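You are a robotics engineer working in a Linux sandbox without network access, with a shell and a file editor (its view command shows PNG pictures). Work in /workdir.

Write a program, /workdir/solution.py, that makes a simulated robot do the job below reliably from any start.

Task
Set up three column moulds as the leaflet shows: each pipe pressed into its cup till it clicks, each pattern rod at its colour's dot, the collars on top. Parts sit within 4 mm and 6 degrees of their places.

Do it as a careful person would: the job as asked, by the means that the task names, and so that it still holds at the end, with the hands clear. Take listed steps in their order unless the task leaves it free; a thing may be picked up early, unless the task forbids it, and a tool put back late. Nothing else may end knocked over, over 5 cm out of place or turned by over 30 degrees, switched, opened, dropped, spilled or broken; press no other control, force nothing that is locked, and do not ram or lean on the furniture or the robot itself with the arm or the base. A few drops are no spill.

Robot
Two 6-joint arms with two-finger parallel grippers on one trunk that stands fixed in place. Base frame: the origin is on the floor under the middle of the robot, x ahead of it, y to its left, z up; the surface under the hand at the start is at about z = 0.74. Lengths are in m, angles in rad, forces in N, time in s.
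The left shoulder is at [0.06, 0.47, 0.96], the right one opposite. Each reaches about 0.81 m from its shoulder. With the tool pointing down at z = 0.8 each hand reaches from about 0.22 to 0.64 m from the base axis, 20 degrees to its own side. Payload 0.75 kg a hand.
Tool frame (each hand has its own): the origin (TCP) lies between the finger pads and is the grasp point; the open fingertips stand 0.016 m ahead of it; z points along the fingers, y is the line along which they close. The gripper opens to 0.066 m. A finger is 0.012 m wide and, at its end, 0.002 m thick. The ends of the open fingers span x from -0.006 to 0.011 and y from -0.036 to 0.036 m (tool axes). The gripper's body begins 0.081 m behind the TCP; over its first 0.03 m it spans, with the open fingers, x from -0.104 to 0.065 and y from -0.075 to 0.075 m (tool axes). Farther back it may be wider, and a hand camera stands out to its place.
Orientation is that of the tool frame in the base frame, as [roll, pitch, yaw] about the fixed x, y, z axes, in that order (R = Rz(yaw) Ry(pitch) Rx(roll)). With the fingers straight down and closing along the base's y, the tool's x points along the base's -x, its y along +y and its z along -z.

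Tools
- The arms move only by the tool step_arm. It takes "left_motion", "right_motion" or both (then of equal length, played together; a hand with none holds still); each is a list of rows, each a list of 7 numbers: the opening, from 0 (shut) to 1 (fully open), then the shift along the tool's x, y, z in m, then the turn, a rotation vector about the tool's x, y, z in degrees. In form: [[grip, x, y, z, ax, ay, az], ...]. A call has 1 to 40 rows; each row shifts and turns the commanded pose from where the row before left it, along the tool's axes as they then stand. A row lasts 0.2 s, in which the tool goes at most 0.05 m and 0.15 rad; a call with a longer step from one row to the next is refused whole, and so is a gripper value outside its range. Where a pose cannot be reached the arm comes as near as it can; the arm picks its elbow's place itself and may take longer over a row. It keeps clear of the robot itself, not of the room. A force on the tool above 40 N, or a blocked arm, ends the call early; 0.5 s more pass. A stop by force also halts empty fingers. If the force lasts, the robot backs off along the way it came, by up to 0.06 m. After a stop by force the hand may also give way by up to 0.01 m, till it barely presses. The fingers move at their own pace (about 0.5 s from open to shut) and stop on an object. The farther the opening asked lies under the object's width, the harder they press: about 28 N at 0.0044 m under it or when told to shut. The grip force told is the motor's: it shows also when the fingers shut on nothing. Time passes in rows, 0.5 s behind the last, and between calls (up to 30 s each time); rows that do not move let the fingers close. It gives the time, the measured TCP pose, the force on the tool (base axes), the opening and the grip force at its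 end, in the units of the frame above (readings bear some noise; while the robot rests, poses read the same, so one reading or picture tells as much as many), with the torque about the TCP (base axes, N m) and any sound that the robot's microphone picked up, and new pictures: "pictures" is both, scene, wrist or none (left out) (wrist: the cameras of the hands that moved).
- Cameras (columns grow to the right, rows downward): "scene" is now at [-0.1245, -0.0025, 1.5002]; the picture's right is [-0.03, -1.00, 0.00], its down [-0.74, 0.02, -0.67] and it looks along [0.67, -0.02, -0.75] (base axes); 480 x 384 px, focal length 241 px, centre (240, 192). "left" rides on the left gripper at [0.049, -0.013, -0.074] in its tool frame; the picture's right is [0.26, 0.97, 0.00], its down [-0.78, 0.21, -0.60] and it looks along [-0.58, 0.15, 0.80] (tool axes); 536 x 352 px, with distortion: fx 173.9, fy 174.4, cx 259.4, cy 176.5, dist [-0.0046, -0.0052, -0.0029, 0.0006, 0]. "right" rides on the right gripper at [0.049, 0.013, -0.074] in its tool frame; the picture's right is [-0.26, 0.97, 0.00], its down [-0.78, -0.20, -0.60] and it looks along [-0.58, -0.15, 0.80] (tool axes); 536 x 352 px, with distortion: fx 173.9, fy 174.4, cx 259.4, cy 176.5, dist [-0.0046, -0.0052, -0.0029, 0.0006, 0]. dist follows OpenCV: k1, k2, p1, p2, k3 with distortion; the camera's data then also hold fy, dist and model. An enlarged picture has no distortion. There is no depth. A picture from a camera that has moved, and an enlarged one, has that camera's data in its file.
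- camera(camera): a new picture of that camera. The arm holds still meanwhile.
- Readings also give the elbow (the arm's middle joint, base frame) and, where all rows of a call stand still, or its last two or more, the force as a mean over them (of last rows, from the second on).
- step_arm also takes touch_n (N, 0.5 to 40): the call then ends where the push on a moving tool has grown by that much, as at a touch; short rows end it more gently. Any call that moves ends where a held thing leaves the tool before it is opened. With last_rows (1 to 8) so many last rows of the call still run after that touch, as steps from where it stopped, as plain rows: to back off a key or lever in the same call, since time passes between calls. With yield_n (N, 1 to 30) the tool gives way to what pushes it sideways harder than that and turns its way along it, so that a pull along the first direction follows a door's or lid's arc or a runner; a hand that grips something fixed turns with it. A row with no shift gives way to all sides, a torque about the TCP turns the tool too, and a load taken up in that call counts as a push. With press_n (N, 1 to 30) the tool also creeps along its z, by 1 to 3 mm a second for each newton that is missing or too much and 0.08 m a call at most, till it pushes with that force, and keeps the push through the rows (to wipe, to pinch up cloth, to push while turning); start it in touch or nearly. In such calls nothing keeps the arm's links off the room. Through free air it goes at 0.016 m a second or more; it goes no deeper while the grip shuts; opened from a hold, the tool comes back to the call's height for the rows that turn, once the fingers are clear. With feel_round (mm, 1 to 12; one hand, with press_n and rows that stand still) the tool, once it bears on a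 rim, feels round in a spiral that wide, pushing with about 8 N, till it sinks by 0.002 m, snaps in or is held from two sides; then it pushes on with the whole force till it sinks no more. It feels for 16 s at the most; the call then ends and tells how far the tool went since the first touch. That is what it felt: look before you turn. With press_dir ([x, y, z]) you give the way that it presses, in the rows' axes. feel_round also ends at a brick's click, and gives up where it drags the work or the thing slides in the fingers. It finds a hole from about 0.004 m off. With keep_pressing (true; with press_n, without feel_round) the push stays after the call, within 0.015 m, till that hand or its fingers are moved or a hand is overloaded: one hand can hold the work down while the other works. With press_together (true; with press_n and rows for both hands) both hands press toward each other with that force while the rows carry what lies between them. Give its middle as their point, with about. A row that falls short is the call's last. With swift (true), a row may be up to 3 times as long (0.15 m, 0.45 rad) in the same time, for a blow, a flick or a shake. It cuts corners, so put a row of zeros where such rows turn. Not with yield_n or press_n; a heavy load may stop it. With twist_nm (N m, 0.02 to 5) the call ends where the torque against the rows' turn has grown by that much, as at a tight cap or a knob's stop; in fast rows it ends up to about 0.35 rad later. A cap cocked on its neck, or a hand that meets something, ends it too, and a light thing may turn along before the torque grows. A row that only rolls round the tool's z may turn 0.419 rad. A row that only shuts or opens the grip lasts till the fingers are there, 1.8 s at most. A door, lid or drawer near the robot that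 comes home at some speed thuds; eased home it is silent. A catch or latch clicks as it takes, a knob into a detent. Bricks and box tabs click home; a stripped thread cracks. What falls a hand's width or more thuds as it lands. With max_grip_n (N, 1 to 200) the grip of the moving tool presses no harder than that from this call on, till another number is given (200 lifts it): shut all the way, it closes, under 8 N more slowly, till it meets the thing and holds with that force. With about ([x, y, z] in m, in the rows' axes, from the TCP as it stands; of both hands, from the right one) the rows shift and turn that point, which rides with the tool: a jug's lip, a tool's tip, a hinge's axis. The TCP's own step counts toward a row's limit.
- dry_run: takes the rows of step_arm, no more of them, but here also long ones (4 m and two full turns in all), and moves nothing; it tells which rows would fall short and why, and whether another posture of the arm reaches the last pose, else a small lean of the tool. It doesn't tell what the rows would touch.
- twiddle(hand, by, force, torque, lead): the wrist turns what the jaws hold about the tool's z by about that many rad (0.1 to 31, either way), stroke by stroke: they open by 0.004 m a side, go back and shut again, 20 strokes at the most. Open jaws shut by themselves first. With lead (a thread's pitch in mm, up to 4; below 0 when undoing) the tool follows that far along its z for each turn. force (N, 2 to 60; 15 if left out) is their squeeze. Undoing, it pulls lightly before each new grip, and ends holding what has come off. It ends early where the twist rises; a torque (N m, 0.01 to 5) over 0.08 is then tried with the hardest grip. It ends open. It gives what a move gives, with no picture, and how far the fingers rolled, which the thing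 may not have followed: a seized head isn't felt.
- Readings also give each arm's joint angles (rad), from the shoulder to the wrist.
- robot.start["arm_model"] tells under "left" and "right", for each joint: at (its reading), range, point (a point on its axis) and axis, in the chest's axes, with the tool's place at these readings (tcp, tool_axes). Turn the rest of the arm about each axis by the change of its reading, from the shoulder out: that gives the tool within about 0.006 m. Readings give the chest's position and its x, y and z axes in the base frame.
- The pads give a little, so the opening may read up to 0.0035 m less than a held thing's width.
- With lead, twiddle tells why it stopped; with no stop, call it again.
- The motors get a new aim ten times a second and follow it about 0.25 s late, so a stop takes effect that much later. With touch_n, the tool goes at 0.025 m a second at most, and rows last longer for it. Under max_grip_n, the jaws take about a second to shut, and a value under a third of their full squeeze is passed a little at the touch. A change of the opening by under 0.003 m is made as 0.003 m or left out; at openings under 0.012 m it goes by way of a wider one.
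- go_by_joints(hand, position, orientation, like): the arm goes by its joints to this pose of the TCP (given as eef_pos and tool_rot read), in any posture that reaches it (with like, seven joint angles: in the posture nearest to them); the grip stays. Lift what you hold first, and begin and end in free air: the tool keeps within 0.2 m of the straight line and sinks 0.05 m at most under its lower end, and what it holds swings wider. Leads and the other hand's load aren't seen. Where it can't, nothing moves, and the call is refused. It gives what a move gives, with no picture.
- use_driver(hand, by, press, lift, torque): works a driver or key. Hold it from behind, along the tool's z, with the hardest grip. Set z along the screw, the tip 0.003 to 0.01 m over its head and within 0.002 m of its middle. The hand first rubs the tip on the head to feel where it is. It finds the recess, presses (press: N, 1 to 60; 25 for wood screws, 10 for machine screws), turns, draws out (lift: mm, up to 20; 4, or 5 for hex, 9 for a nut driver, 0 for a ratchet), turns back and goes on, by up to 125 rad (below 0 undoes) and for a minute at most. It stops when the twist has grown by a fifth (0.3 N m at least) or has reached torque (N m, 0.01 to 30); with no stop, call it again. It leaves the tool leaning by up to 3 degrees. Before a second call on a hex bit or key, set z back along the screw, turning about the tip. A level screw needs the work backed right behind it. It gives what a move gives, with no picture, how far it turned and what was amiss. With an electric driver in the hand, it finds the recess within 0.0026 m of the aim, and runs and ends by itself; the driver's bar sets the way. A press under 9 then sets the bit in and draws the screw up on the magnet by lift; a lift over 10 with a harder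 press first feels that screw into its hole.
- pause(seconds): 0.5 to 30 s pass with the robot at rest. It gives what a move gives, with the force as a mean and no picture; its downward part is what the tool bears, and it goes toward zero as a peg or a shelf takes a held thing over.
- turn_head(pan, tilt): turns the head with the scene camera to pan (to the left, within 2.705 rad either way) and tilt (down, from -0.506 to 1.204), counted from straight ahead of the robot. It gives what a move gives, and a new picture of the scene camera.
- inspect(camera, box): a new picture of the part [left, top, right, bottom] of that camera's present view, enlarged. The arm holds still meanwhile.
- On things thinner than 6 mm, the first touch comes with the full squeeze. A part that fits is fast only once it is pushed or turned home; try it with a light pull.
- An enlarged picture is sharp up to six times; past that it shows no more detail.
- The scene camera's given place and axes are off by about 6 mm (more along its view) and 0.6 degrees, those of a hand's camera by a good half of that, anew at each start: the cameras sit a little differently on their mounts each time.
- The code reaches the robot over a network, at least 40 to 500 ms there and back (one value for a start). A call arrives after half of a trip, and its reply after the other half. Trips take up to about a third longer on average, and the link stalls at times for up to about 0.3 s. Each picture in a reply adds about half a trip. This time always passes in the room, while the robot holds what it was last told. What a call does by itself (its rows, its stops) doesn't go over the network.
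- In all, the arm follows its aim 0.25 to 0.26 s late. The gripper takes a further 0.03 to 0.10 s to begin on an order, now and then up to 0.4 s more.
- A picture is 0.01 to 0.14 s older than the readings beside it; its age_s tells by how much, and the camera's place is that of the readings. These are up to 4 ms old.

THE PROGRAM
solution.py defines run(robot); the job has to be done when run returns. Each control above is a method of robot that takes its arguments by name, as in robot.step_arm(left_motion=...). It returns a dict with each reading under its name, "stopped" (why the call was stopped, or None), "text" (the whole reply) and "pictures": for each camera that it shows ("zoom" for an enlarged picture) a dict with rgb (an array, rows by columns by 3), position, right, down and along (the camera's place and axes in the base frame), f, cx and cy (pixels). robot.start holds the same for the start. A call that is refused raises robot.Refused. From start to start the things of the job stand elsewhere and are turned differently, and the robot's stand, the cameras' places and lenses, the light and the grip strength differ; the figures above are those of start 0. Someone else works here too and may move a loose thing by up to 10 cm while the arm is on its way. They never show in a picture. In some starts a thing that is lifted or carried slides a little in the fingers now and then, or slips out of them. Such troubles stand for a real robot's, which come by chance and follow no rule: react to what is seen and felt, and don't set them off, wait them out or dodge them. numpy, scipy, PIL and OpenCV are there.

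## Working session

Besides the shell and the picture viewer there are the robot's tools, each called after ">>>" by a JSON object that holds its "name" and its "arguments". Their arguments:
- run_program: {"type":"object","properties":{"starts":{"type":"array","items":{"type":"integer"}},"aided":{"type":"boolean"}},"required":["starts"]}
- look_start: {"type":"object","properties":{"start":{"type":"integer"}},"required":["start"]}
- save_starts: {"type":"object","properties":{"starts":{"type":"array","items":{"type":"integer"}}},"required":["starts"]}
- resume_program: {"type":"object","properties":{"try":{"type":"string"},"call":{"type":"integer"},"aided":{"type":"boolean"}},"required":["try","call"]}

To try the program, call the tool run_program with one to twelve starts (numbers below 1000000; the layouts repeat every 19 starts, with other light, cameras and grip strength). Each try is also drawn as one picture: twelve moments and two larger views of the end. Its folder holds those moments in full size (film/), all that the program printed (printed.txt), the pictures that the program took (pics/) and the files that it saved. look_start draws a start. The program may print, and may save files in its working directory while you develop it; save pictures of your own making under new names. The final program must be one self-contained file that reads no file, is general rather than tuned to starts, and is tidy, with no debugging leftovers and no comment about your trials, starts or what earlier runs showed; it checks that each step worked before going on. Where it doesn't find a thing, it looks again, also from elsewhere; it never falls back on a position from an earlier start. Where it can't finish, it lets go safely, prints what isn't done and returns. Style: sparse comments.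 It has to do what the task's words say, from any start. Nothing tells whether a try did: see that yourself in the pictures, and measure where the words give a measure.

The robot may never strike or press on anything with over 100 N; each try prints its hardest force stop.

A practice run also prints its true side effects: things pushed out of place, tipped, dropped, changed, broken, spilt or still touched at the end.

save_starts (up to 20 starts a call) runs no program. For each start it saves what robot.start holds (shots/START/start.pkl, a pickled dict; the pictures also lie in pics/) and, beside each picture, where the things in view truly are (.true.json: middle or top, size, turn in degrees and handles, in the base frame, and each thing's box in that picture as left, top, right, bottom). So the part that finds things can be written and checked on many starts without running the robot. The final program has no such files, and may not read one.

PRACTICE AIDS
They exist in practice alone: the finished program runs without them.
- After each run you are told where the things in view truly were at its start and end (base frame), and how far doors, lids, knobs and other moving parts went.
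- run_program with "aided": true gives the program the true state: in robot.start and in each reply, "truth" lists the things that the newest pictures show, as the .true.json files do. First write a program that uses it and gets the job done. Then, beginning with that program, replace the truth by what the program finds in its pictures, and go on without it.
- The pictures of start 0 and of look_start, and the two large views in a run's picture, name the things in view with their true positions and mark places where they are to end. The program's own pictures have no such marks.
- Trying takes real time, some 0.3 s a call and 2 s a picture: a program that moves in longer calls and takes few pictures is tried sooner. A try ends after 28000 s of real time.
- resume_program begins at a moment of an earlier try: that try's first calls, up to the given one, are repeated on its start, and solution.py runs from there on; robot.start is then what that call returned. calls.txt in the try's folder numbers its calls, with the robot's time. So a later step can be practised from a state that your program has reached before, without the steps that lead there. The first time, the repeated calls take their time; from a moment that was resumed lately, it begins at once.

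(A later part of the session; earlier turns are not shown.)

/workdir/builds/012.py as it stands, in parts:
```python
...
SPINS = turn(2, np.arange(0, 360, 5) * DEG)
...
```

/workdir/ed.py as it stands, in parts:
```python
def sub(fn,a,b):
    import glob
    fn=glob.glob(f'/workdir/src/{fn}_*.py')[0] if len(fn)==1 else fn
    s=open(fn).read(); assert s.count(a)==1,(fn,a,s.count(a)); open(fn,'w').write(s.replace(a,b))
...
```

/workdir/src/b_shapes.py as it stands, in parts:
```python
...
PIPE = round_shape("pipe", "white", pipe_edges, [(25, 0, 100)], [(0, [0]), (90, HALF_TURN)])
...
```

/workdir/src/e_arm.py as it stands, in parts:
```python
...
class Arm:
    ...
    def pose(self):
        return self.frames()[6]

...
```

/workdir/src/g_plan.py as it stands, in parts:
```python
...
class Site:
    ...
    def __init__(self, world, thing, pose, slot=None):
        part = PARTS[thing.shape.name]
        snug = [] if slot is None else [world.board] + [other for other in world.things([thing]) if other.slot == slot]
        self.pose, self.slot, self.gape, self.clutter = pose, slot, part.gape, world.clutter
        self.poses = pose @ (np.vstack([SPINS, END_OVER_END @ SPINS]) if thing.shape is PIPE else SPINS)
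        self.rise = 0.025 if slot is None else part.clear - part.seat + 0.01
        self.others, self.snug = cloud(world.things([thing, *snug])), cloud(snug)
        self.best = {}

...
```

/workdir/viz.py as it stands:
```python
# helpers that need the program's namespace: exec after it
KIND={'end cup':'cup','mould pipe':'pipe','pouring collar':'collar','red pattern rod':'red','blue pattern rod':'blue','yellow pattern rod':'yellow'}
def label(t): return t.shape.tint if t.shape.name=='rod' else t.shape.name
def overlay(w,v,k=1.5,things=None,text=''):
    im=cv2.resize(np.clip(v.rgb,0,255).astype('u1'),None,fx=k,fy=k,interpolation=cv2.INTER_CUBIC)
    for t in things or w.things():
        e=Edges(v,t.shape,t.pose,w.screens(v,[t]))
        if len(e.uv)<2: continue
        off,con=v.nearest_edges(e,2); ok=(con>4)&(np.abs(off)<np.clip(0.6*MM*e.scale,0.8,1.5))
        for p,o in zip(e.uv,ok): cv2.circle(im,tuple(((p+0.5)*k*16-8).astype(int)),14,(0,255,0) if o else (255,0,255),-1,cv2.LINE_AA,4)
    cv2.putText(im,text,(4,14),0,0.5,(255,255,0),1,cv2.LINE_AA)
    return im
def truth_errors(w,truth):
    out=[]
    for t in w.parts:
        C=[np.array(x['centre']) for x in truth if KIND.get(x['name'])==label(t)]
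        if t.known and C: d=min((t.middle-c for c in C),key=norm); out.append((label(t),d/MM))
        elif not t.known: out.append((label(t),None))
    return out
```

```bash
cd /workdir && cat src/h_job.py src/z_dev.py
```

```text
# ---------------------------------------------------------------- the job

LOOK_OUTS = [(0.3, 0.1), (0.5, 0.2), (0.3, 0.4), (0.52, 0.45)]


def station(arm, x, y, z):
    """A tool pose that points down, headed away from the shoulder."""
    return shift(x, y, z) @ turn(2, np.arctan2(y - arm.shoulder[1, 3], x - arm.shoulder[0, 3])) @ turn(1, np.pi)


def aligned(tool, local, foot, axis=UP):
    """The tool pose near `tool` in which a held part has its foot on a point and lies along an axis."""
    held = (tool @ local)[:3, 2]
    tool = twist(np.r_[0, 0, 0, unit(cross(held, axis)) * angle(held, axis)]) @ tool
    return shift(*foot - (tool @ local)[:3, 3]) @ tool


def over(arm, thing, tool, margin):
    """The tool pose from which the open fingers slide round a thing to `tool`."""
    up = unit(UP - tool[:3, 1] * tool[2, 1])
    tips = carry(tool, np.array([(-0.002, 0, 0.016), (0.008, 0, 0.016)]))
    return shift(*up * ((cloud([thing]) @ up).max() - (tips @ up).min() + margin)) @ tool


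def slips(local):
    """Covariances of a part that slides and swings between the pads, from hardly to far."""
    pinch = inv(local) @ shift(*PINCH)
    return [spread(np.array([1, 0.1, 1]) * slide, np.array([0.1, 1, 0.1]) * swing, pinch)
            for slide, swing in ((0.1, 0.25), (1.5, 3), (5, 12))]


def shoves(thing):
    return [lying_spread(thing.shape, thing.pose, slide, swing) for slide, swing in ((0.1, 0.1), (3, 3), (8, 8))]


class Job(World):

    # ---- looking

    def enlarged(self, left, top, zoom):
        size = self.scene.size / zoom
        corner = np.clip([left, top], 0, self.scene.size - size)
        return self.robot.inspect(camera="scene", box=np.r_[corner, corner + size].astype(int).tolist())["pictures"]["zoom"]

    def overview(self):
        uv = self.scene.project(np.array(list(product(*WORKSPACE, (TABLE, TABLE + 0.14)))))
        low, high, tile = np.maximum(uv.min(0), 0), np.minimum(uv.max(0), self.scene.size), self.scene.size / 3
        starts = [np.linspace(a, b - size, int(np.ceil((b - a) / (size - 3)))) for a, b, size in zip(low, high, tile)]
        return View(stitch([self.enlarged(left, top, 3) for left, top in product(*starts)]), self.eye)

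    def close_up(self, point):
        return View(self.enlarged(*self.scene.project(point[None])[0] - self.scene.size / 12, 6), self.eye)

    def hand_view(self, arm):
        view = View(self.robot.camera(camera=arm.name)["pictures"][arm.name], arm.camera)
        if not arm.held:
            self.check_mount(view, arm)
        return view

    def scan(self, view, focus=None):
        """Corrects all estimates by a picture, the clearest evidence first. Returns whether the thing in focus was seen."""
        pipes = [thing.pose[:3, 3] for thing in self.things() if thing.shape is PIPE]
        fits = {thing: self.fit_to(view, thing) for thing in self.things()
                if thing.shape is not CUP or all(norm(foot - thing.pose[:3, 3]) > 0.023 for foot in pipes)}
        seen = {}
        for thing in sorted(fits, key=lambda thing: -fits[thing].share * fits[thing].quality ** 2):
            if fits[thing].share < 0.1 and thing is not focus:
                continue
            if thing.parent in self.arms:
                seen[thing] = self.follow_shift(view, thing, slips(thing.local))
            elif thing is focus and thing.slot is None:
                seen[thing] = self.follow_shift(view, thing, shoves(thing))
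            else:
                seen[thing] = self.track(view, thing)
            thing.doubts = 0 if seen[thing] else thing.doubts + (seen[thing] is False)
        return seen.get(focus)

    def look(self, arm, focus=None):
        return self.scan(self.hand_view(arm), focus)

    def watch(self, arm, thing):
        """Measures a part against what is round it, from the hand and from the head."""
        return {self.look(arm, thing), self.scan(self.close_up(thing.pose[:3, 3]), thing)}

    def loose(self):
        return [thing for thing in self.things([self.board]) if thing.slot is None and thing.parent not in self.arms]

    def survey(self):
        view = self.overview()
        self.scan(view)
        for thing in self.loose():
            if thing.doubts:
                thing.lose()
        self.search(view)
        if self.board.known and not len(self.clutter):
            self.map_clutter(view)

    def hunt(self):
        """Looks for what is missing: from the head with the arms out of the way, then from the hands."""
        for arm in self.arms:
            self.park(arm)
        self.survey()
        for arm, (x, y) in product(self.arms[::-1], LOOK_OUTS):
            if self.missing() and not arm.held:
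                self.travel(arm, station(arm, x, y * arm.side, 1.0))
                view = self.hand_view(arm)
                self.scan(view)
                self.search(view)
        for thing in self.missing():
            thing.hunted = True

    # ---- moving

    def park(self, arm):
        goal = station(arm, 0.27, 0.6 * arm.side, 1.05)
        if norm(goal[:3, 3] - arm.pose[:3, 3]) > 0.06:
            arm.follow(plan_path(self, arm, goal))

    def travel(self, arm, goal):
        self.park(self.arms[arm is self.arms[0]])
        arm.follow(plan_path(self, arm, goal))

    def sight(self, arm, thing):
        if not (self.look(arm, thing) or self.scan(self.close_up(thing.middle), thing) or thing.doubts == 0):
            self.ghosts.append(thing.middle)
            thing.lose()
            raise Setback(f"a {thing.shape.name} is not where it was")

    def reach(self, arm, thing, goal):
        """Brings the open hand to the pose goal(), till the pictures agree."""
        for _ in range(3):
            arm.glide(goal())
            self.sight(arm, thing)
            miss = untwist(inv(arm.pose @ shift(*PINCH)) @ goal() @ shift(*PINCH))
            if (np.abs(miss) < np.r_[2.5 * MM, 1.7 * MM, 2.5 * MM, [2 * DEG] * 3]).all():
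                return

    def pick(self, arm, thing, site, hold):
        part, tool = PARTS[thing.shape.name], site.stance(arm, hold)[1]
        width = thing.shape.width(carry(hold, PINCH)[2])
        sunk = max(0, 2.5 * MM - headroom(finger_solids(tool, part.gape)[:2]))
        hold = inv(thing.pose) @ tool @ shift(z=-sunk / max(-tool[2, 2], 0.5))
        arm.grip = part.gape / FULL_OPENING
        self.travel(arm, over(arm, thing, thing.pose @ hold, 0.035))
        thing.doubts += 1
        self.sight(arm, thing)
        self.reach(arm, thing, lambda: over(arm, thing, thing.pose @ hold, 0.008))
        self.reach(arm, thing, lambda: thing.pose @ hold)
        arm.set_grip(0)
        if not max(width - 5 * MM, 1 * MM) < arm.opening < width + 2.5 * MM:
            arm.set_grip(part.gape)
            self.ghosts.append(thing.middle)
            thing.lose()
            raise Setback(f"the fingers missed a {thing.shape.name}")
        local = inv(arm.pose) @ thing.pose
        if thing.shape is PIPE and local[2, 2] > 0:
            local = local @ END_OVER_END
        pinch = shift(*PINCH)
        local = pinch @ twist(np.r_[0, 0, 0, cross(local[:3, 2], unit(local[:3, 2] * [1, 0, 1]))]) @ inv(pinch) @ local
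        local[1, 3] = 0
        thing.put(arm, local, spread((1.5, 0.5, 1.5), (0.6, 2.5, 0.6), inv(local) @ pinch))
        arm.held, arm.held_at, thing.moves = thing, arm.opening, thing.moves + 1

    def lift(self, arm, rise):
        arm.glide(shift(z=rise) @ arm.pose)
        self.look(arm)

    def stance(self, arm, site):
        tool = site.stance(arm, inv(arm.held.local))[1]
        if tool is None:
            raise Setback(f"a {arm.held.shape.name} is badly held")
        return tool

    def bring(self, arm, tool):
        self.travel(arm, shift(z=0.022) @ tool)
        self.watch(arm, arm.held)

    def line_up(self, arm, foot, tolerance, axis=UP):
        """Brings the held part to the point foot(), till the pictures agree."""
        thing = arm.held
        for _ in range(4):
            arm.glide(aligned(arm.pose, thing.local, foot(), axis))
            self.watch(arm, thing)
            if norm((foot() - thing.pose[:3, 3]) * [1, 1, 0.5]) < tolerance and angle(thing.pose[:3, 2], axis) < 2 * DEG:
                return

    def release(self, arm, parent, local, cov):
        thing, arm.held = arm.held, None
        thing.put(parent, local, cov)
        arm.set_grip(PARTS[thing.shape.name].gape)
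        self.look(arm, thing)
        arm.glide(over(arm, thing, arm.pose, 0.03))

    def set_down(self, arm, site):
        thing, tool = arm.held, self.stance(arm, site)
        axis, foot = (tool @ thing.local)[:3, 2:].T
        self.bring(arm, tool)
        if any(other.doubts for other in self.loose()):
            self.survey()
        if not self.has_room(thing.shape, site.pose, -0.01, [thing]):
            raise Setback("the place is taken")
        self.line_up(arm, lambda: foot + 0.006 * UP, 5 * MM, axis)
        arm.glide(aligned(arm.pose, thing.local, np.r_[thing.pose[:2, 3], foot[2] - 2 * MM], axis), free=False)
        self.look(arm)
        pose = settled(thing.shape, thing.pose)
        self.release(arm, None, pose, lying_spread(thing.shape, pose, 1.5, 1))

    def put_aside(self, arm):
        thing, hold = arm.held, inv(arm.held.local)
        for poses in thing.shape.rests:
            sites = free_sites(self, thing, poses[::3], 10)
            site = min(sites, key=lambda site: site.stance(arm, hold)[0] + 3 * norm(site.pose[:3, 3] - thing.middle), default=None)
            if site and site.stance(arm, hold)[1] is not None:
                return self.set_down(arm, site)
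        raise Setback(f"there is no place for a {thing.shape.name}")

    # ---- the moulds

    def axis_point(self, slot, height, names=("pipe", "cup")):
        """The point at a height on the axis of what already stands in a slot."""
        point = carry(self.board.pose, np.r_[SLOTS[slot], height])
        socket = next(filter(None, [self.seated(slot, name) for name in names]), None)
        if socket:
            point[:2] = carry(socket.pose, (height - PARTS[socket.shape.name].seat) * UP)[:2]
        return point

    def height(self, thing):
        return carry(inv(self.board.pose), thing.pose[:3, 3])[2]

    def unsettle(self, slot):
        """What stands in a slot has play in it, and leans with what touches it."""
        socket = self.seated(slot, "pipe") or self.seated(slot, "cup")
        if socket:
            socket.loosen(spread((0.4, 0.4, 0), (0.6, 0.6, 0)))

    def lower(self, arm, slot, level, stride):
        """Lets the held part down on a slot's axis. Returns how far it sank."""
        before = self.height(arm.held)
        arm.glide(*[aligned(arm.pose, arm.held.local, self.axis_point(slot, z)) for z in (before - 1 * MM, level)],
                  stride=stride, free=False)
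        self.unsettle(slot)
        self.watch(arm, arm.held)
        return before - self.height(arm.held)

    def enter(self, arm, slot):
        thing, part = arm.held, PARTS[arm.held.shape.name]
        for _ in range(6):
            self.line_up(arm, lambda: self.axis_point(slot, part.mouth + 7 * MM), 2.5 * MM)
            self.lower(arm, slot, max(part.seat - 2 * MM, part.mouth - 9 * MM), 0.004)
            if self.height(thing) < part.mouth - 3.5 * MM:
                return
        raise Setback(f"a {thing.shape.name} did not go in")

    def fit(self, arm, source, target):
        thing, part, slot = arm.held, PARTS[arm.held.shape.name], target.slot
        if source.slot != slot or self.height(thing) > part.mouth - 3.5 * MM:
            self.lift(arm, source.rise)
            self.bring(arm, aligned(self.stance(arm, target), thing.local, self.axis_point(slot, part.clear)))
            if part.clear > part.mouth:
                self.line_up(arm, lambda: self.axis_point(slot, part.clear + 6 * MM, ["rod"]), 3 * MM)
            self.enter(arm, slot)
        while self.height(thing) > part.seat + 3 * MM:
            if self.lower(arm, slot, max(part.seat - 1 * MM, self.height(thing) - 0.04), 0.008) < 1.5 * MM:
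                break
        if self.height(thing) > part.seat + min(0.6 * (part.mouth - part.seat), 0.01):
            raise Setback(f"a {thing.shape.name} is stuck")
        if thing.shape is PIPE and not any(arm.press(force) for force in (12, 16, 20, 24, 28)):
            print("no click")
        foot = carry(inv(self.board.pose), self.axis_point(slot, part.seat))
        self.unsettle(slot)
        thing.slot = slot
        self.release(arm, self.board, shift(*foot), spread((0.8, 0.8, 0.7), 0.7))
        if self.watch(arm, thing) - {None} == {False}:
            thing.lose()
            raise Setback(f"a {thing.shape.name} does not sit in its place")

    def open_steps(self):
        """The places to fill, in the leaflet's order and from the farthest, each with the parts that suit it."""
        def distance(slot):
            return min(norm(self.axis_point(slot, 0, ()) - arm.shoulder[:3, 3]) for arm in self.arms)

        names = list(PARTS)
        for name, slot in product(names, sorted(range(3), key=distance, reverse=True)):
            if not self.seated(slot, name) and all(self.seated(slot, before) for before in names[:names.index(name)]):
                yield slot, [thing for thing in self.loose() if thing.shape.name == name
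                             and (name != "rod" or thing.shape.tint == self.dots[slot])]

    def carry_out(self, thing, arm, hold, source, target):
        self.pick(arm, thing, source, hold)
        if target.slot is None:
            self.lift(arm, source.rise)
            self.set_down(arm, target)
        else:
            self.fit(arm, source, target)

    def advance(self):
        """Makes one move. Returns False if none is left."""
        for arm in self.arms:
            if arm.held:
                self.put_aside(arm)
        if not all(thing.hunted for thing in self.missing()):
            self.hunt()
        elif any(thing.doubts > 1 for thing in self.loose()):
            self.survey()
            return True
        for slot, things in self.open_steps() if self.board.known else ():
            move = plan_move(self, [thing for thing in things if thing.moves], slot) or plan_move(self, things, slot)
            if move:
                self.carry_out(*move)
                return True
        return False

    def recover(self):
        for arm in self.arms:
            if arm.held:
                with suppress(Setback):
                    arm.set_grip(0)
            if arm.has_lost():
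                thing, arm.held = arm.held, None
                thing.lose()

    def start(self):
        for arm in self.arms:
            arm.take_over()
            self.park(arm)
        picture = self.robot.turn_head(pan=-0.1, tilt=0.86)["pictures"]["scene"]
        self.head.local, self.scene = camera_pose(picture), View(picture, self.eye)
        self.hunt()
        for arm in self.arms if self.board.known else ():
            self.travel(arm, station(arm, 0.33, arm.side * max(arm.side * self.board.middle[1] + 0.15, 0.02), 1.0))
            self.look(arm)

    def work(self):
        self.start()
        setbacks = 0
        for _ in range(60):
            try:
                if setbacks > 9 or not self.advance():
                    break
            except Setback as why:
                print("setback:", why)
                setbacks += 1
                self.recover()
        for arm in self.arms:
            self.park(arm)
        for name, slot in product(PARTS, range(3)):
            if not self.seated(slot, name):
                print(f"not done: the {name} of mould {slot + 1}")


def run(robot):
    Job(robot).work()
import pickle as _pickle, time as _time, traceback as _tb, sys as _sys
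_run = run
_LOG = [None]
class _Log:
    def __init__(s, robot):
        s._r = robot; s.Refused = robot.Refused; s.start = robot.start; s._f = open('log.pkl', 'wb'); s._n = 0; s._t = _time.time()
        s._put('start', {}, robot.start); _LOG[0] = s
    def _put(s, name, kw, r):
        if isinstance(r, dict):
            r = dict(r); r['pictures'] = {c: {k: (cv2.imencode('.png', v)[1] if k == 'rgb' else v) for k, v in p.items()} for c, p in (r.get('pictures') or {}).items()}
        _pickle.dump((name, kw, r, _time.time() - s._t), s._f); s._f.flush()
    def __getattr__(s, name):
        def f(**kw):
            s._n += 1
            try: r = getattr(s._r, name)(**kw)
            except s.Refused as e:
                s._put(name, kw, str(e)); raise
            s._put(name, kw, r); return r
        return f
def _note(kind, **kw):
    if _LOG[0]: _LOG[0]._put('#' + kind, kw, None)
def _stack():
    f = _sys._getframe(2); out = []
    while f: out.append(f.f_code.co_name); f = f.f_back
    return [n for n in out[::-1] if n not in ('run', 'work', '<module>', 'g', '<lambda>', '_track', '_follow')][-5:]
_Fit = Fit; _last = [None]
class Fit(_Fit):
    def __init__(s, *a, **k): _Fit.__init__(s, *a, **k); _last[0] = s
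_track0 = World.track
def _track(w, view, thing, *a, **k):
    r = _track0(w, view, thing, *a, **k); f = _last[0]
    if f.share > 0.05:
        A = [w.board] + w.parts; J = thing.jacobian_from(w.board)
        _note('track', i=A.index(thing), r=r, q=f.quality, share=f.share, surprise=f.surprise, pose=thing.pose, fit=f.pose, cam=view.camera.pose, board=w.board.pose,
              all=[t.pose for t in A], held=thing.local if thing.parent in w.arms else None, slot=thing.slot, uv=f.edges.uv.astype('f4'), found=f.found, sd=np.sqrt(np.abs(np.diag(J @ w.belief.cov @ J.T))), size=view.size, stack=_stack())
    return r
World.track = _track
_follow0 = Arm.follow
def _follow(a, path, *r, **k):
    q0, T0, trim = a.q, a.pose, a.trim.copy()
    try: return _follow0(a, path, *r, **k)
    finally: _note('follow', arm=a.name, q0=q0, want=np.array(path[-1]), q=a.q, aim=a.aim, sense=a.sense, trim=trim, T0=T0, T=a.pose, Twant=a.frames(np.array(path[-1]))[6], k=dict(k, r=r), err=a.errors, stack=_stack())
Arm.follow = _follow
_press0 = Arm.press
def _press(a, force):
    h = _press0(a, force); _note('press', force=force, heard=h); return h
Arm.press = _press
def run(robot):
    try: _run(_Log(robot))
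    except Exception: print(_tb.format_exc()[-900:])
```

```bash
cd /workdir && cat build.py dev.py ed.py rep.py tr.py t_survey.py t_plan.py t_trk.py
```

```text
import sys,os,glob
from dev import source
s=source('[a-y]')
if 'final' not in sys.argv: s+='\n\n'+open('src/z_dev.py').read()
for a in sys.argv[1:]:
    if a.endswith('.py'): s+='\n\n'+open(a).read()
compile(s,'solution.py','exec'); open('solution.py','w').write(s)
os.makedirs('builds',exist_ok=True); n=max(int(os.path.basename(r)[:3]) for r in glob.glob('runs/*'))+1; open(f'builds/{n:03d}.py','w').write(s); print('built for run',n,len(s.splitlines()),'lines')
import pickle, glob, cv2, numpy as np, os
np.set_printoptions(precision=2, suppress=True, linewidth=170)
def load(run):
    L = []
    if not os.path.isdir(run): run = sorted(glob.glob(f'runs/{run}*'))[0]
    with open(run + '/log.pkl', 'rb') as f:
        while True:
            try: name, kw, r, t = pickle.load(f)
            except EOFError: break
            if isinstance(r, dict):
                for p in r['pictures'].values(): p['rgb'] = cv2.imdecode(p['rgb'], cv2.IMREAD_COLOR)
            L.append((name, kw, r, t))
    return L
def source(pattern='[a-y]'):
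    return '\n\n'.join(open(f).read() for f in sorted(glob.glob(f'src/{pattern}_*.py')))
def tile(ims, cols, out='m.png'):
    h = max(i.shape[0] for i in ims); w = max(i.shape[1] for i in ims)
    W = np.zeros((h * ((len(ims) + cols - 1) // cols), w * cols, 3), 'u1')
    for k, i in enumerate(ims): W[k // cols * h:k // cols * h + i.shape[0], k % cols * w:k % cols * w + i.shape[1]] = i
    cv2.imwrite(out, W[..., ::-1])
def sub(fn,a,b):
    import glob
    fn=glob.glob(f'/workdir/src/{fn}_*.py')[0] if len(fn)==1 else fn
    s=open(fn).read(); assert s.count(a)==1,(fn,a,s.count(a)); open(fn,'w').write(s.replace(a,b))
def between(fn,a,b,new):
    import glob
    fn=glob.glob(f'/workdir/src/{fn}_*.py')[0] if len(fn)==1 else fn
    s=open(fn).read(); assert s.count(a)==1,(fn,a,s.count(a)); i=s.index(a); j=s.index(b,i+1) if b else len(s); open(fn,'w').write(s[:i]+new+s[j:])
"""rep.py RUN... : compact report"""
from tr import *
KEY={'c':'end cup','p':'mould pipe','k':'pouring collar','r':'pattern rod'}
def truth(c):
    r=c['r']; T=r.get('truth') if isinstance(r,dict) else None
    return (T['things'] if isinstance(T,dict) else T) or []
runs=[r for a in sys.argv[1:] if a[0]!='-' for r in sorted(glob.glob(f'runs/{a}*'))]
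for run in runs:
    C=calls(run); print('==',run[5:],len(C)); line=''; cur=None; P=''; held=None; E=[]
    for n,c in enumerate(C):
        r=c['r']
        for m,k in c['notes']:
            if m=='track' and k['held'] is not None: held=k
            if m=='press': h='left' if 'left_motion' in c['kw'] else 'right'; P+='%d%s '%(k['force'],'! |' if k['heard'] else '')
        if isinstance(r,str): print(n,'REFUSED',r[:100]); continue
        if r.get('heard') and r['heard']!='snap': print(n,'heard',r['heard'])
        F=[k for m,k in c['notes'] if m=='follow']
        if r.get('stopped'):
            nm=NAMES[held['i']] if held else '-'; s='%d STOP %s %s %s'%(n,r['stopped'][8:60],nm,'>'.join(F[0]['stack'][-3:]) if F else '')
            h='left' if 'left_motion' in c['kw'] else 'right'; p=np.array(r[h+'_eef_pos']); s+=' tcp'+f(p,3)
            seen=[t for d in C[n+1:n+12] for t in truth(d) if held and KEY[nm[0]] in t['name']]
            if seen: t=min(seen,key=lambda t:norm(np.array(t['centre'][:2])-p[:2])); s+=' -> %s tilt %s'%(t['centre'],t.get('tilt'))
            print(s)
        if F and 'fit' in F[0]['stack'] and 'release' not in F[0]['stack'] and n+2<len(C):
            T=[k for m,k in C[n+1]['notes']+C[n+2]['notes'] if m=='track']; H=[k for k in T if k['held'] is not None]
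            if not H: continue
            i=H[-1]['i']; rel=inv(T[-1]['board'])@T[-1]['all'][i]; p=rel[:3,3]/MM; p[0]-=8; p[1]=(p[1]+44)%88-44
            if i!=cur: line+='\n %d %s:'%(n,NAMES[i]); cur=i
            line+=' %s%.1f@%.0f'%({'bring':'B','line_up':'g','lower':'D'}[F[0]['stack'][-2]],norm(p[:2]),p[2])+('' if all(k['r'] for k in H) else '!' if any(k['r'] is False for k in H) else '?')
    print('press',P,'picks',sum(1 for c in C if c['name']=='step_arm' and any(m=='follow' and k['stack'][-2:]==['pick','travel'] for m,k in c['notes'])))
    if '-e' in sys.argv: print(line)
"""tr.py RUN [from to] : timeline;  tr.py RUN p N N N : overlays of the pictures of calls N"""
from dev import *
import sys
exec(source('a'))
NAMES=['B','rr','rb','ry','k0','k1','k2','c0','c1','c2','p0','p1','p2']
def calls(run):
    C=[]
    for name,kw,r,t in load(run):
        if name[0]=='#': C[-1]['notes'].append((name[1:],kw))
        else: C.append(dict(name=name,kw=kw,r=r,t=t,notes=[]))
    return C
def f(v,n=1): return '('+' '.join('%.*f'%(n,x) for x in v)+')'
def describe(k,end):
    rel=inv(end['board'])@(end['all'][k['i']] if 'all' in end else k['pose']); p=rel[:3,3]/MM; p[0]-=8
    if abs(p[0])<40 and abs(p[1])<125: p[1]=(p[1]+44)%88-44
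    return '%s%s q%.2f s%.2f !%.1f %s tilt%s'%(NAMES[k['i']],{True:'+',False:'X',None:'?'}[k['r']],k['q'],k['share'],k['surprise'],f(p),f(rel[:2,2]/DEG))+(' hold%s%s'%(f(k['held'][:3,3]/MM),f([np.degrees(np.arctan2(k['held'][0,2],-k['held'][2,2])),k['held'][1,2]/DEG])) if k['held'] is not None else '')
def picture(c,scale=1.5,text=''):
    p=list(c['r']['pictures'].values())[0]; im=cv2.resize(p['rgb'],None,fx=scale,fy=scale,interpolation=cv2.INTER_CUBIC)
    last={k['i']:k for n,k in c['notes'] if n=='track' and tuple(k['size'])==p['rgb'].shape[1::-1]}
    for k in last.values():
        for u,o in zip(k['uv'],k['found']): cv2.circle(im,tuple(((u+.5)*scale*16-8).astype(int)),13,((0,255,0) if k['r'] else (255,255,0)) if o else (255,0,255),-1,cv2.LINE_AA,4)
    cv2.putText(im,text,(4,16),0,0.6,(255,255,0),1,cv2.LINE_AA); return im
if __name__=='__main__':
  C=calls(sys.argv[1])
  if len(sys.argv)>2 and sys.argv[2] in 'pP':
    N=[int(a) for a in sys.argv[3:]]
    if sys.argv[2]=='P':
        for c in C: c['notes']=[]
    tile([picture(C[n],1.5 if len(N)>2 else 2,str(n)) for n in N],2 if len(N)<7 else 3)
  else:
    a,b=(int(sys.argv[2]),int(sys.argv[3])) if len(sys.argv)>3 else (0,9999)
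    for n,c in list(enumerate(C))[a:b+1]:
        r=c['r']; s=''
        if isinstance(r,str): print(n,c['name'],'REFUSED',r); continue
        if c['name']=='step_arm':
            h='left' if 'left_motion' in c['kw'] else 'right'; F=[k for m,k in c['notes'] if m=='follow']
            s='%s rows%d op%.1f F%s'%(h[0],len(c['kw'][h+'_motion']),r[h+'_opening']/MM,f(r[h+'_contact_force'],0))
            for k in F: s+=' %s move%s miss%s'%('>'.join(x for x in k['stack'][-2:] if x[0]!='_'),f((k['Twant']-k['T0'])[:3,3]/MM),f((k['T']-k['Twant'])[:3,3]/MM))
            s+=''.join(' press%d'%k['force'] for m,k in c['notes'] if m=='press')
            if r['stopped']: s+=' STOP '+r['stopped'][:60]
            for line in r['text'].split('\n'):
                if 'heard' in line: s+=' ['+line[:100]+']'
        elif c['name'] in('camera','inspect'):
            T=[k for m,k in c['notes'] if m=='track']; last={k['i']:k for k in T}
            if not T: continue
            key=[k for k in last.values() if k['held'] is not None]
            if not key and 'pick' in T[0]['stack'] or 'release' in T[0]['stack'] or not key and 'fit' in T[0]['stack']: key=[k for k in T if k['i']][:1]
            s='   '+c['name'][0]+' '+' '.join(NAMES[i]+{True:'+',False:'X',None:'?'}[k['r']] for i,k in last.items() if k['r'] is False or i==0)+' | '+'; '.join(describe(k,T[-1]) for k in key)
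        else: s=c['name']
        print(n,s)
from dev import *
import sys,time,types
exec(source('[a-f]')); exec(open('viz.py').read())
R=[f'runs/007_start{s}' for s in range(10)]+[f'runs/008_start{s}' for s in range(10,19)]
def mosaic(P,f):
    lo=np.min([-np.array([p['cx'],p['cy']])*f/p['f'] for p in P],0); hi=np.max([(np.array([480,384])-[p['cx'],p['cy']])*f/p['f'] for p in P],0)
    size=tuple((hi-lo).astype(int)); out=np.zeros(size[::-1]+(3,),'u1')
    for p in P:
        k=f/p['f']; M=np.array([[k,0,(0.5-p['cx'])*k-lo[0]-0.5],[0,k,(0.5-p['cy'])*k-lo[1]-0.5]])
        cv2.warpAffine(p['rgb'],M,size,out,cv2.INTER_CUBIC,cv2.BORDER_TRANSPARENT)
    return dict(P[0],rgb=out,f=f,cx=-lo[0],cy=-lo[1])
def setup(s):
    L=[l for l in load(R[s]) if l[0]!='go_by_joints']
    w=World(types.SimpleNamespace(start=L[0][2]))
    for a in w.arms: a.take_readings(L[2][2])
    w.head.local=camera_pose(L[2][2]['pictures']['scene'])
    Z=[l[2]['pictures']['zoom'] for l in L[3:7]]
    return w,View(mosaic(Z,Z[2]['f']),w.eye),L
if __name__=='__main__':
  ims=[]
  for s in map(int,sys.argv[1:]):
    w,v,L=setup(s); t0=time.time(); w.search(v); truth=L[2][2]['truth']+L[0][2]['truth']
    E=truth_errors(w,truth); print(s,'f',int(v.focal[0]),'t%.1f'%(time.time()-t0),'board',w.board.pose[:2,3]/MM,'missing',[n for n,d in E if d is None],'max err %.1f'%max(norm(d) for n,d in E if d is not None),end=' | ')
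    ims.append(overlay(w,v,1))
    for l in L[7:9]:
        for a in w.arms:
            a.take_readings(l[2]); hv=View(l[2]['pictures'][a.name],a.camera); m=w.check_mount(hv,a)
            res=[w.track(hv,t) for t in w.things()]; print(int(m),''.join({True:'+',False:'X',None:'.'}[r] for r in res),end=' ')
            if len(sys.argv)==2: ims.append(overlay(w,hv,1.4))
    D=np.array([d for n,d in truth_errors(w,truth) if d is not None]); print('| mean',D.mean(0)[:2],'sd',D.std(0)[:2])
  tile(ims,2 if len(sys.argv)==2 else 3)
from t_survey import *
import pickle,os
exec(source('g'))
def cached(s):
    w,v,L=setup(s); fn=f'cache/w{s}.pkl'; os.makedirs('cache',exist_ok=True)
    if os.path.exists(fn):
        P,eye,dots=pickle.load(open(fn,'rb'))
        for t,p in zip([w.board]+w.parts,P): t.lay(p,2,2)
        w.eye.local=eye; w.dots=dots; w.board.shape=board_shape(dots)
    else:
        w.search(v); pickle.dump(([t.pose for t in [w.board]+w.parts],w.eye.local,w.dots),open(fn,'wb'))
    w.map_clutter(v)
    return w,v
if __name__=='__main__':
  ims=[]
  for s in map(int,sys.argv[1:]):
    w,v=cached(s); t0=time.time(); out=[]
    im=np.clip(v.rgb,0,255).astype('u1').copy()
    for p in v.project(w.clutter): cv2.circle(im,tuple(p.astype(int)),1,(255,0,0),-1)
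    far=lambda k:-min(norm(carry(w.board.pose,np.r_[SLOTS[k],0])-a.shoulder[:3,3]) for a in w.arms)
    for name in PARTS:
        for slot in sorted(range(3),key=far):
            for tries in range(4):
                T=[t for t in w.parts if t.shape.name==name and t.slot is None and (name!='rod' or t.shape.tint==w.dots[slot])]
                m=plan_move(w,[t for t in T if t.moves],slot) or plan_move(w,T,slot)
                if m is None: out.append(f'{name}{slot}:NONE'); break
                t,arm,hold,src,dst=m; fin=dst.slot is not None
                c1,T1=src.stance(arm,hold); c2,T2=dst.stance(arm,hold)
                out.append('%s%s:%s t%d h%d %.1f/%.1f'%(name[:3],slot if fin else '~',arm.name[0],round(np.degrees(np.arccos(-hold[2,2]))),carry(hold,PINCH)[2]/MM+.5,c1,c2))
                a,b=v.project(np.array([t.middle,carry(dst.pose,t.shape.middle)])).astype(int); cv2.arrowedLine(im,tuple(a),tuple(b),(0,255,0) if arm.name=='left' else (0,0,255),1,cv2.LINE_AA,0,0.05)
                t.lay(dst.pose,2,2); t.moves+=1
                if fin: t.slot=slot; break
    print(s,'t%.0f'%(time.time()-t0),' | '.join(out),flush=True); ims.append(im[100:560,50:900])
  tile(ims,2,f'm{sys.argv[1]}.png')
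from tr import *
C=calls(sys.argv[1])
for n in range(int(sys.argv[2]),int(sys.argv[3])+1):
    K=[k for m,k in C[n]['notes'] if m=='track' and k['share']>0.12]
    if K: print(n,C[n]['name'][0],' '.join('%s%s q%.2f s%.2f !%.1f c%s;'%(NAMES[k['i']],{True:'+',False:'X',None:'?'}[k['r']],k['q'],k['share'],k['surprise'],f((inv(k['board'])@k['cam'])[:3,3]/MM) if k['r'] else '') for k in K))
```

```bash
cd /workdir && sed -i "s/source('\[a-f\]')/source('[a-g]')/" t_survey.py && sed -i "/^exec(source('g'))/d" t_plan.py && export OMP_NUM_THREADS=1 && (timeout 550 python3 t_plan.py 0 1 2 3 14 15 > o1.txt 2>&1 & timeout 550 python3 t_plan.py 16 17 18 9 6 4 > o2.txt 2>&1; wait); cat o1.txt o2.txt | cut -c1-620
```

```text
0 t8 cup0:r t20 h17 0.0/0.0 | cup~:l t0 h17 0.0/0.0 | cup1:r t0 h17 0.0/0.0 | cup~:l t20 h17 0.5/0.0 | cup2:r t0 h17 0.0/0.0 | pip0:l t50 h40 0.3/0.3 | pip1:r t50 h40 1.0/0.4 | pip~:l t70 h85 1.2/0.6 | pip2:r t0 h85 0.0/0.0 | rod0:r t30 h127 0.1/0.0 | rod1:r t40 h127 0.2/0.2 | rod2:r t10 h127 0.0/0.0 | col0:r t30 h19 0.3/0.1 | col1:r t10 h19 0.2/0.0 | col2:r t10 h19 0.4/0.0
1 t9 cup1:r t20 h17 0.0/0.0 | cup0:l t10 h17 0.0/0.0 | cup~:l t20 h17 0.0/0.0 | cup2:r t10 h17 0.0/0.0 | pip1:l t50 h40 0.1/0.3 | pip0:l t50 h40 0.1/0.4 | pip~:l t70 h85 0.8/0.6 | pip2:r t10 h70 0.0/0.0 | rod1:r t30 h127 0.0/0.5 | rod~:r t40 h127 0.1/0.2 | rod0:l t30 h127 0.1/0.0 | rod2:r t20 h127 0.0/0.0 | col1:r t30 h19 0.2/0.2 | col~:r t0 h19 0.1/0.0 | col0:l t20 h19 0.0/0.0 | col2:r t50 h19 1.7/0.4
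2 t11 cup0:r t20 h17 0.0/0.0 | cup1:r t30 h17 0.2/0.2 | cup~:l t40 h17 0.7/0.3 | cup2:r t0 h17 0.0/0.0 | pip0:l t50 h55 0.1/0.3 | pip~:l t60 h40 0.1/0.5 | pip1:r t10 h85 0.0/0.0 | pip~:l t60 h85 0.3/0.5 | pip2:r t0 h85 0.0/0.0 | rod0:r t30 h127 0.2/0.0 | rod1:r t20 h127 0.0/0.0 | rod2:r t10 h127 0.0/0.0 | col0:r t30 h19 0.1/0.1 | col1:r t10 h19 0.0/0.0 | col2:r t0 h19 0.0/0.0
3 t4 cup0:r t10 h17 0.0/0.0 | cup1:r t0 h17 0.0/0.0 | cup2:r t30 h17 0.1/0.3 | pip0:l t40 h55 0.2/0.1 | pip1:r t50 h55 0.4/0.4 | pip~:l t40 h85 0.1/0.2 | pip2:r t0 h85 0.0/0.0 | rod0:r t20 h127 0.0/0.0 | rod1:r t10 h127 0.1/0.0 | rod2:r t0 h127 0.0/0.0 | col0:r t20 h19 0.0/0.0 | col1:r t0 h19 0.0/0.0 | col2:r t20 h19 0.5/0.0
14 t9 cup0:r t0 h17 0.0/0.0 | cup1:r t20 h17 0.0/0.1 | cup2:r t30 h17 0.0/0.3 | pip0:r t60 h40 0.6/0.5 | pip~:l t70 h55 0.1/0.6 | pip1:r t0 h85 0.0/0.0 | pip~:l t80 h85 1.9/0.7 | pip2:r t0 h85 0.0/0.0 | rod0:r t20 h127 0.1/0.0 | rod1:r t10 h127 0.0/0.0 | rod2:r t0 h127 0.0/0.0 | col0:r t10 h19 0.0/0.0 | col1:r t0 h19 0.0/0.0 | col2:r t50 h19 1.9/0.4
15 t9 cup1:r t20 h17 0.0/0.0 | cup0:l t10 h17 0.0/0.0 | cup~:l t30 h17 0.1/0.1 | cup2:r t10 h17 0.0/0.0 | pip1:l t50 h40 0.1/0.3 | pip0:l t50 h40 0.0/0.4 | pip~:l t60 h85 0.2/0.5 | pip2:r t10 h85 0.0/0.0 | rod1:r t50 h127 0.2/0.3 | rod~:r t0 h127 0.0/0.0 | rod0:l t30 h127 0.0/0.0 | rod2:r t20 h127 0.0/0.0 | col1:r t30 h19 0.3/0.2 | col~:r t0 h19 0.0/0.0 | col0:l t20 h19 0.0/0.0 | col2:r t50 h19 2.0/0.4
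16 t10 cup1:r t20 h17 0.1/0.0 | cup0:l t30 h17 0.2/0.1 | cup~:l t40 h17 1.2/0.4 | cup2:r t0 h17 0.0/0.0 | pip1:l t30 h70 0.2/0.0 | pip0:l t50 h40 0.1/0.4 | pip~:l t60 h85 0.4/0.5 | pip2:r t0 h40 0.0/0.0 | rod1:r t30 h127 0.0/0.0 | rod0:l t30 h127 0.0/0.0 | rod2:r t20 h127 0.0/0.0 | col1:r t20 h19 0.0/0.3 | col~:r t0 h19 0.0/0.0 | col0:l t20 h19 0.0/0.0 | col2:r t10 h19 0.3/0.0
17 t11 cup1:r t20 h17 0.0/0.0 | cup0:l t10 h17 0.0/0.0 | cup~:l t40 h17 0.6/0.4 | cup2:r t10 h17 0.0/0.0 | pip1:l t50 h40 0.1/0.3 | pip0:l t60 h40 0.2/0.5 | pip~:l t60 h55 0.0/0.5 | pip2:r t10 h85 0.0/0.0 | rod1:r t50 h127 0.4/0.3 | rod~:r t10 h127 0.0/0.0 | rod0:l t20 h127 0.0/0.3 | rod2:r t20 h127 0.0/0.0 | col1:r t30 h19 0.3/0.2 | col~:r t0 h19 0.0/0.0 | col0:l t20 h19 0.0/0.0 | col2:r t50 h19 2.0/0.4
18 t6 cup1:r t20 h17 0.1/0.0 | cup0:l t10 h17 0.1/0.0 | cup~:l t40 h17 1.0/0.3 | cup2:r t0 h17 0.0/0.0 | pip1:l t30 h70 0.2/0.0 | pip0:l t50 h40 0.1/0.4 | pip~:l t60 h85 0.6/0.5 | pip2:r t10 h85 0.0/0.0 | rod1:r t30 h127 0.1/0.0 | rod~:r t0 h127 0.0/0.0 | rod0:l t20 h127 0.0/0.6 | rod2:r t20 h127 0.1/0.0 | col1:r t30 h19 0.1/0.1 | col~:r t0 h19 0.0/0.0 | col0:l t20 h19 0.0/0.0 | col2:r t10 h19 0.3/0.0
9 t8 cup1:r t30 h17 0.1/0.1 | cup0:l t10 h17 0.0/0.0 | cup~:l t0 h17 0.0/0.0 | cup2:r t10 h17 0.0/0.0 | pip1:l t50 h40 0.1/0.3 | pip0:l t50 h40 0.2/0.4 | pip~:l t70 h85 0.5/0.6 | pip2:r t10 h70 0.0/0.0 | rod1:r t30 h127 0.0/0.4 | rod0:l t30 h127 0.0/0.0 | rod2:r t20 h127 0.1/0.0 | col1:r t30 h19 0.1/0.2 | col~:r t0 h19 0.0/0.0 | col0:l t20 h19 0.0/0.0 | col2:r t10 h19 0.1/0.0
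6 t7 cup0:r t0 h17 0.0/0.0 | cup1:r t0 h17 0.0/0.0 | cup2:r t20 h17 0.0/0.2 | pip0:r t50 h40 0.5/0.4 | pip~:l t60 h85 0.4/0.5 | pip1:r t0 h85 0.0/0.0 | pip~:l t50 h85 1.2/0.4 | pip2:r t0 h85 0.0/0.0 | rod0:r t10 h127 0.0/0.0 | rod1:r t10 h127 0.0/0.0 | rod2:r t0 h127 0.1/0.0 | col0:r t0 h19 0.0/0.0 | col1:r t0 h19 0.0/0.0 | col2:r t0 h19 0.0/0.0
4 t9 cup1:r t20 h17 0.1/0.0 | cup0:l t10 h17 0.2/0.0 | cup~:l t30 h17 0.8/0.1 | cup2:r t0 h17 0.0/0.0 | pip1:l t30 h70 0.2/0.0 | pip0:l t50 h40 0.2/0.4 | pip~:l t80 h70 0.1/0.7 | pip2:r t10 h85 0.0/0.0 | rod1:r t40 h127 0.1/0.2 | rod~:r t0 h127 0.0/0.0 | rod0:l t20 h127 0.0/0.2 | rod2:r t20 h127 0.0/0.0 | col1:r t20 h19 0.1/0.2 | col~:r t0 h19 0.0/0.0 | col0:l t20 h19 0.0/0.0 | col2:r t10 h19 0.3/0.0
```

View /workdir/start0/pics/000_scene.png

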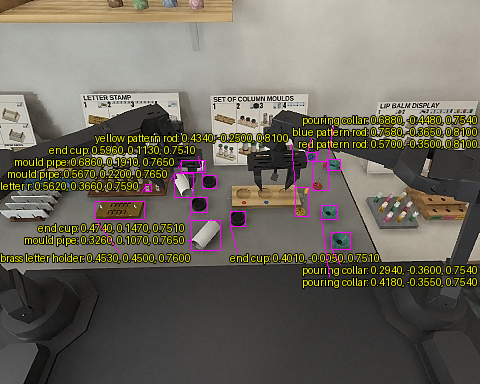

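```bash
cd /workdir && python3 - <<'E'
from ed import *
sub('g',"if thing.shape is PIPE else SPINS)","if thing.shape is PIPE and pose[2, 2] < 0.9 else SPINS)")
E
python3 build.py
```

```text
built for run 13 1473 lines
```

>>> {"name": "run_program", "arguments": {"starts": [14,15,16,17], "aided": true}}

```text
start 14: the program ran to its end; ended at 597 s after 438 calls; force stops 0; side effects: none; picture: runs/013_start14/film.png
truly, at the start (base frame, m): end cup middle [0.349, -0.023, 0.751], turned -127.0 degrees; red pattern rod middle [0.404, -0.338, 0.81], turned -110.0 degrees; pouring collar middle [0.465, -0.481, 0.754], turned -83.0 degrees; end cup middle [0.477, -0.015, 0.751], turned -68.0 degrees; blue pattern rod middle [0.626, -0.384, 0.81], turned -158.0 degrees; pouring collar middle [0.579, -0.511, 0.754], turned 179.0 degrees; end cup middle [0.661, -0.192, 0.751], turned 160.0 degrees; yellow pattern rod middle [0.321, -0.405, 0.81], turned 138.0 degrees; pouring collar middle [0.766, -0.533, 0.754], turned -86.0 degrees; mould pipe middle [0.363, 0.111, 0.765], turned 122.0 degrees; mould pipe middle [0.47, 0.142, 0.765], turned -148.0 degrees; mould pipe middle [0.644, 0.074, 0.765], turned 129.0 degrees; letter t middle [0.562, 0.224, 0.759], turned -90.0 degrees; brass letter holder middle [0.453, 0.35, 0.76], turned -90.0 degrees; letter r middle [0.562, 0.266, 0.759], turned -90.0 degrees
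truly, at the end (base frame, m): end cup middle [0.518, -0.132, 0.763], turned -144.0 degrees; red pattern rod middle [0.519, -0.133, 0.827], turned -63.0 degrees; pouring collar middle [0.517, -0.221, 0.861], turned -29.0 degrees; end cup middle [0.517, -0.22, 0.763], turned -45.0 degrees; blue pattern rod middle [0.517, -0.221, 0.827], turned -138.0 degrees; pouring collar middle [0.517, -0.133, 0.861], turned -132.0 degrees; end cup middle [0.517, -0.308, 0.763], turned 92.0 degrees; yellow pattern rod middle [0.516, -0.307, 0.827], turned 144.0 degrees; pouring collar middle [0.517, -0.308, 0.861], turned 52.0 degrees; mould pipe middle [0.518, -0.132, 0.807], turned 158.0 degrees; mould pipe middle [0.517, -0.22, 0.807], turned 7.0 degrees; mould pipe middle [0.517, -0.308, 0.807], turned -21.0 degrees; rose lip balm middle [0.372, -0.654, 0.776], turned -90.0 degrees; honey lip balm middle [0.372, -0.7, 0.776], turned -90.0 degrees; honey lip balm middle [0.418, -0.654, 0.776], turned -40.0 degrees; mint lip balm middle [0.372, -0.746, 0.776], turned -40.0 degrees

start 15: the program ran to its end; ended at 834 s after 524 calls; force stops 0; side effects: none; picture: runs/013_start15/film.png
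truly, at the start (base frame, m): end cup middle [0.364, 0.04, 0.751], turned -22.0 degrees; red pattern rod middle [0.517, -0.207, 0.81], turned 86.0 degrees; pouring collar middle [0.422, -0.238, 0.754], turned 158.0 degrees; end cup middle [0.469, 0.193, 0.751], turned -100.0 degrees; blue pattern rod middle [0.715, -0.178, 0.81], turned -176.0 degrees; pouring collar middle [0.543, -0.297, 0.754], turned -142.0 degrees; end cup middle [0.614, 0.113, 0.751], turned 89.0 degrees; yellow pattern rod middle [0.429, -0.138, 0.81], turned -51.0 degrees; pouring collar middle [0.745, -0.265, 0.754], turned 50.0 degrees; mould pipe middle [0.375, 0.259, 0.765], turned -94.0 degrees; mould pipe middle [0.407, 0.368, 0.765], turned 80.0 degrees; mould pipe middle [0.637, 0.306, 0.765], turned -161.0 degrees; letter t middle [0.562, 0.424, 0.759], turned -90.0 degrees; letter r middle [0.562, 0.466, 0.759], turned -90.0 degrees; letter e middle [0.606, 0.424, 0.759], turned -90.0 degrees; brass letter holder middle [0.453, 0.55, 0.76], turned -90.0 degrees
truly, at the end (base frame, m): end cup middle [0.518, -0.02, 0.763], turned -33.0 degrees; red pattern rod middle [0.519, 0.067, 0.827], turned 152.0 degrees; pouring collar middle [0.517, 0.067, 0.861], turned -152.0 degrees; end cup middle [0.518, 0.068, 0.763], turned -105.0 degrees; blue pattern rod middle [0.518, -0.02, 0.827], turned -142.0 degrees; pouring collar middle [0.518, -0.02, 0.861], turned 159.0 degrees; end cup middle [0.517, -0.108, 0.763], turned -7.0 degrees; yellow pattern rod middle [0.518, -0.108, 0.827], turned -58.0 degrees; pouring collar middle [0.517, -0.109, 0.861], turned 165.0 degrees; mould pipe middle [0.518, -0.02, 0.807], turned -168.0 degrees; mould pipe middle [0.518, 0.068, 0.807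], turned 85.0 degrees; mould pipe middle [0.517, -0.108, 0.807], turned 56.0 degrees; mint lip balm middle [0.372, -0.546, 0.776], turned -40.0 degrees; honey lip balm middle [0.372, -0.5, 0.776], turned -90.0 degrees; rose lip balm middle [0.418, -0.546, 0.776], turned -40.0 degrees; rose lip balm middle [0.372, -0.454, 0.776], turned -90.0 degrees
setback: the left arm was stopped: stopped in row 4 (left hand): the held thing left the tool; the commanded pose is now the measured one
setback: the left arm was stopped: stopped in row 4 (left hand): the held thing left the tool; the commanded pose is now the measured one
setback: the right arm was stopped: stopped in row 9 (right hand): the held thing left the tool; the commanded pose is now the measured one
setback: the right arm was stopped: stopped in row 10 (right hand): the held thing left the tool; the commanded pose is now the measured one

start 16: the program ran to its end; ended at 668 s after 528 calls; force stops 0; side effects: none; picture: runs/013_start16/film.png
truly, at the start (base frame, m): end cup middle [0.308, 0.034, 0.751], turned -34.0 degrees; red pattern rod middle [0.4, -0.086, 0.81], turned 96.0 degrees; pouring collar middle [0.319, -0.274, 0.754], turned -110.0 degrees; end cup middle [0.626, 0.059, 0.751], turned -44.0 degrees; blue pattern rod middle [0.657, -0.148, 0.81], turned -35.0 degrees; pouring collar middle [0.432, -0.275, 0.754], turned 14.0 degrees; end cup middle [0.652, 0.161, 0.751], turned 40.0 degrees; yellow pattern rod middle [0.506, -0.223, 0.81], turned -7.0 degrees; pouring collar middle [0.626, -0.291, 0.754], turned 55.0 degrees; mould pipe middle [0.435, 0.258, 0.765], turned -46.0 degrees; mould pipe middle [0.54, 0.29, 0.79], turned -100.0 degrees; mould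 pipe middle [0.647, 0.268, 0.765], turned 97.0 degrees; letter e middle [0.606, 0.424, 0.759], turned -90.0 degrees; letter r middle [0.562, 0.508, 0.759], turned -90.0 degrees; brass letter holder middle [0.453, 0.55, 0.76], turned -90.0 degrees; steel thumb nut middle [0.664, 0.434, 0.754], turned 90.0 degrees
truly, at the end (base frame, m): end cup middle [0.518, -0.02, 0.763], turned -94.0 degrees; red pattern rod middle [0.518, 0.067, 0.827], turned 108.0 degrees; pouring collar middle [0.518, -0.109, 0.861], turned 5.0 degrees; end cup middle [0.518, -0.108, 0.763], turned -151.0 degrees; blue pattern rod middle [0.517, -0.019, 0.827], turned -19.0 degrees; pouring collar middle [0.517, 0.068, 0.861], turned 56.0 degrees; end cup middle [0.518, 0.067, 0.763], turned -36.0 degrees; yellow pattern rod middle [0.518, -0.107, 0.827], turned 9.0 degrees; pouring collar middle [0.517, -0.02, 0.861], turned 89.0 degrees; mould pipe middle [0.518, 0.067, 0.807], turned 61.0 degrees; mould pipe middle [0.518, -0.02, 0.807], turned -85.0 degrees; mould pipe middle [0.518, -0.108, 0.807], turned -91.0 degrees; mint lip balm middle [0.372, -0.546, 0.776], turned -40.0 degrees; honey lip balm middle [0.372, -0.5, 0.776], turned -90.0 degrees; rose lip balm middle [0.418, -0.546, 0.776], turned -40.0 degrees; mint lip balm middle [0.418, -0.5, 0.776], turned -90.0 degrees
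setback: the left arm was stopped: stopped in row 5 (left hand): the held thing left the tool; the commanded pose is now the measured one
setback: the right arm was stopped: stopped in row 6 (right hand): the held thing left the tool; the commanded pose is now the measured one

start 17: the program ran to its end; ended at 634 s after 468 calls; force stops 0; side effects: none; picture: runs/013_start17/film.png
truly, at the start (base frame, m): end cup middle [0.339, 0.036, 0.751], turned 167.0 degrees; red pattern rod middle [0.584, -0.263, 0.81], turned 21.0 degrees; pouring collar middle [0.365, -0.273, 0.754], turned -138.0 degrees; end cup middle [0.522, 0.2, 0.751], turned -89.0 degrees; blue pattern rod middle [0.646, -0.024, 0.81], turned 98.0 degrees; pouring collar middle [0.477, -0.264, 0.754], turned -107.0 degrees; end cup middle [0.636, 0.092, 0.751], turned 48.0 degrees; yellow pattern rod middle [0.354, -0.125, 0.81], turned -145.0 degrees; pouring collar middle [0.752, -0.282, 0.754], turned -118.0 degrees; mould pipe middle [0.332, 0.172, 0.765], turned 29.0 degrees; mould pipe middle [0.467, 0.309, 0.765], turned 52.0 degrees; mould pipe middle [0.618, 0.261, 0.765], turned 161.0 degrees; letter t middle [0.562, 0.424, 0.759], turned -90.0 degrees; letter r middle [0.562, 0.466, 0.759], turned -90.0 degrees; letter e middle [0.606, 0.424, 0.759], turned -90.0 degrees; brass letter holder middle [0.453, 0.55, 0.76], turned -90.0 degrees
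truly, at the end (base frame, m): end cup middle [0.518, -0.02, 0.763], turned 129.0 degrees; red pattern rod middle [0.519, 0.067, 0.827], turned 92.0 degrees; pouring collar middle [0.518, 0.068, 0.861], turned -98.0 degrees; end cup middle [0.518, 0.068, 0.763], turned -104.0 degrees; blue pattern rod middle [0.518, -0.019, 0.827], turned 127.0 degrees; pouring collar middle [0.518, -0.019, 0.861], turned -62.0 degrees; end cup middle [0.519, -0.107, 0.763], turned 48.0 degrees; yellow pattern rod middle [0.518, -0.108, 0.827], turned 179.0 degrees; pouring collar middle [0.519, -0.107, 0.861], turned -59.0 degrees; mould pipe middle [0.518, -0.02, 0.807], turned 176.0 degrees; mould pipe middle [0.519, -0.107, 0.807], turned 4.0 degrees; mould pipe middle [0.518, 0.068, 0.807], turned 85.0 degrees; mint lip balm middle [0.372, -0.546, 0.776], turned -40.0 degrees; honey lip balm middle [0.372, -0.5, 0.776], turned -90.0 degrees; rose lip balm middle [0.418, -0.546, 0.776], turned -40.0 degrees; rose lip balm middle [0.372, -0.454, 0.776], turned -90.0 degrees
setback: a cup is not where it was
```

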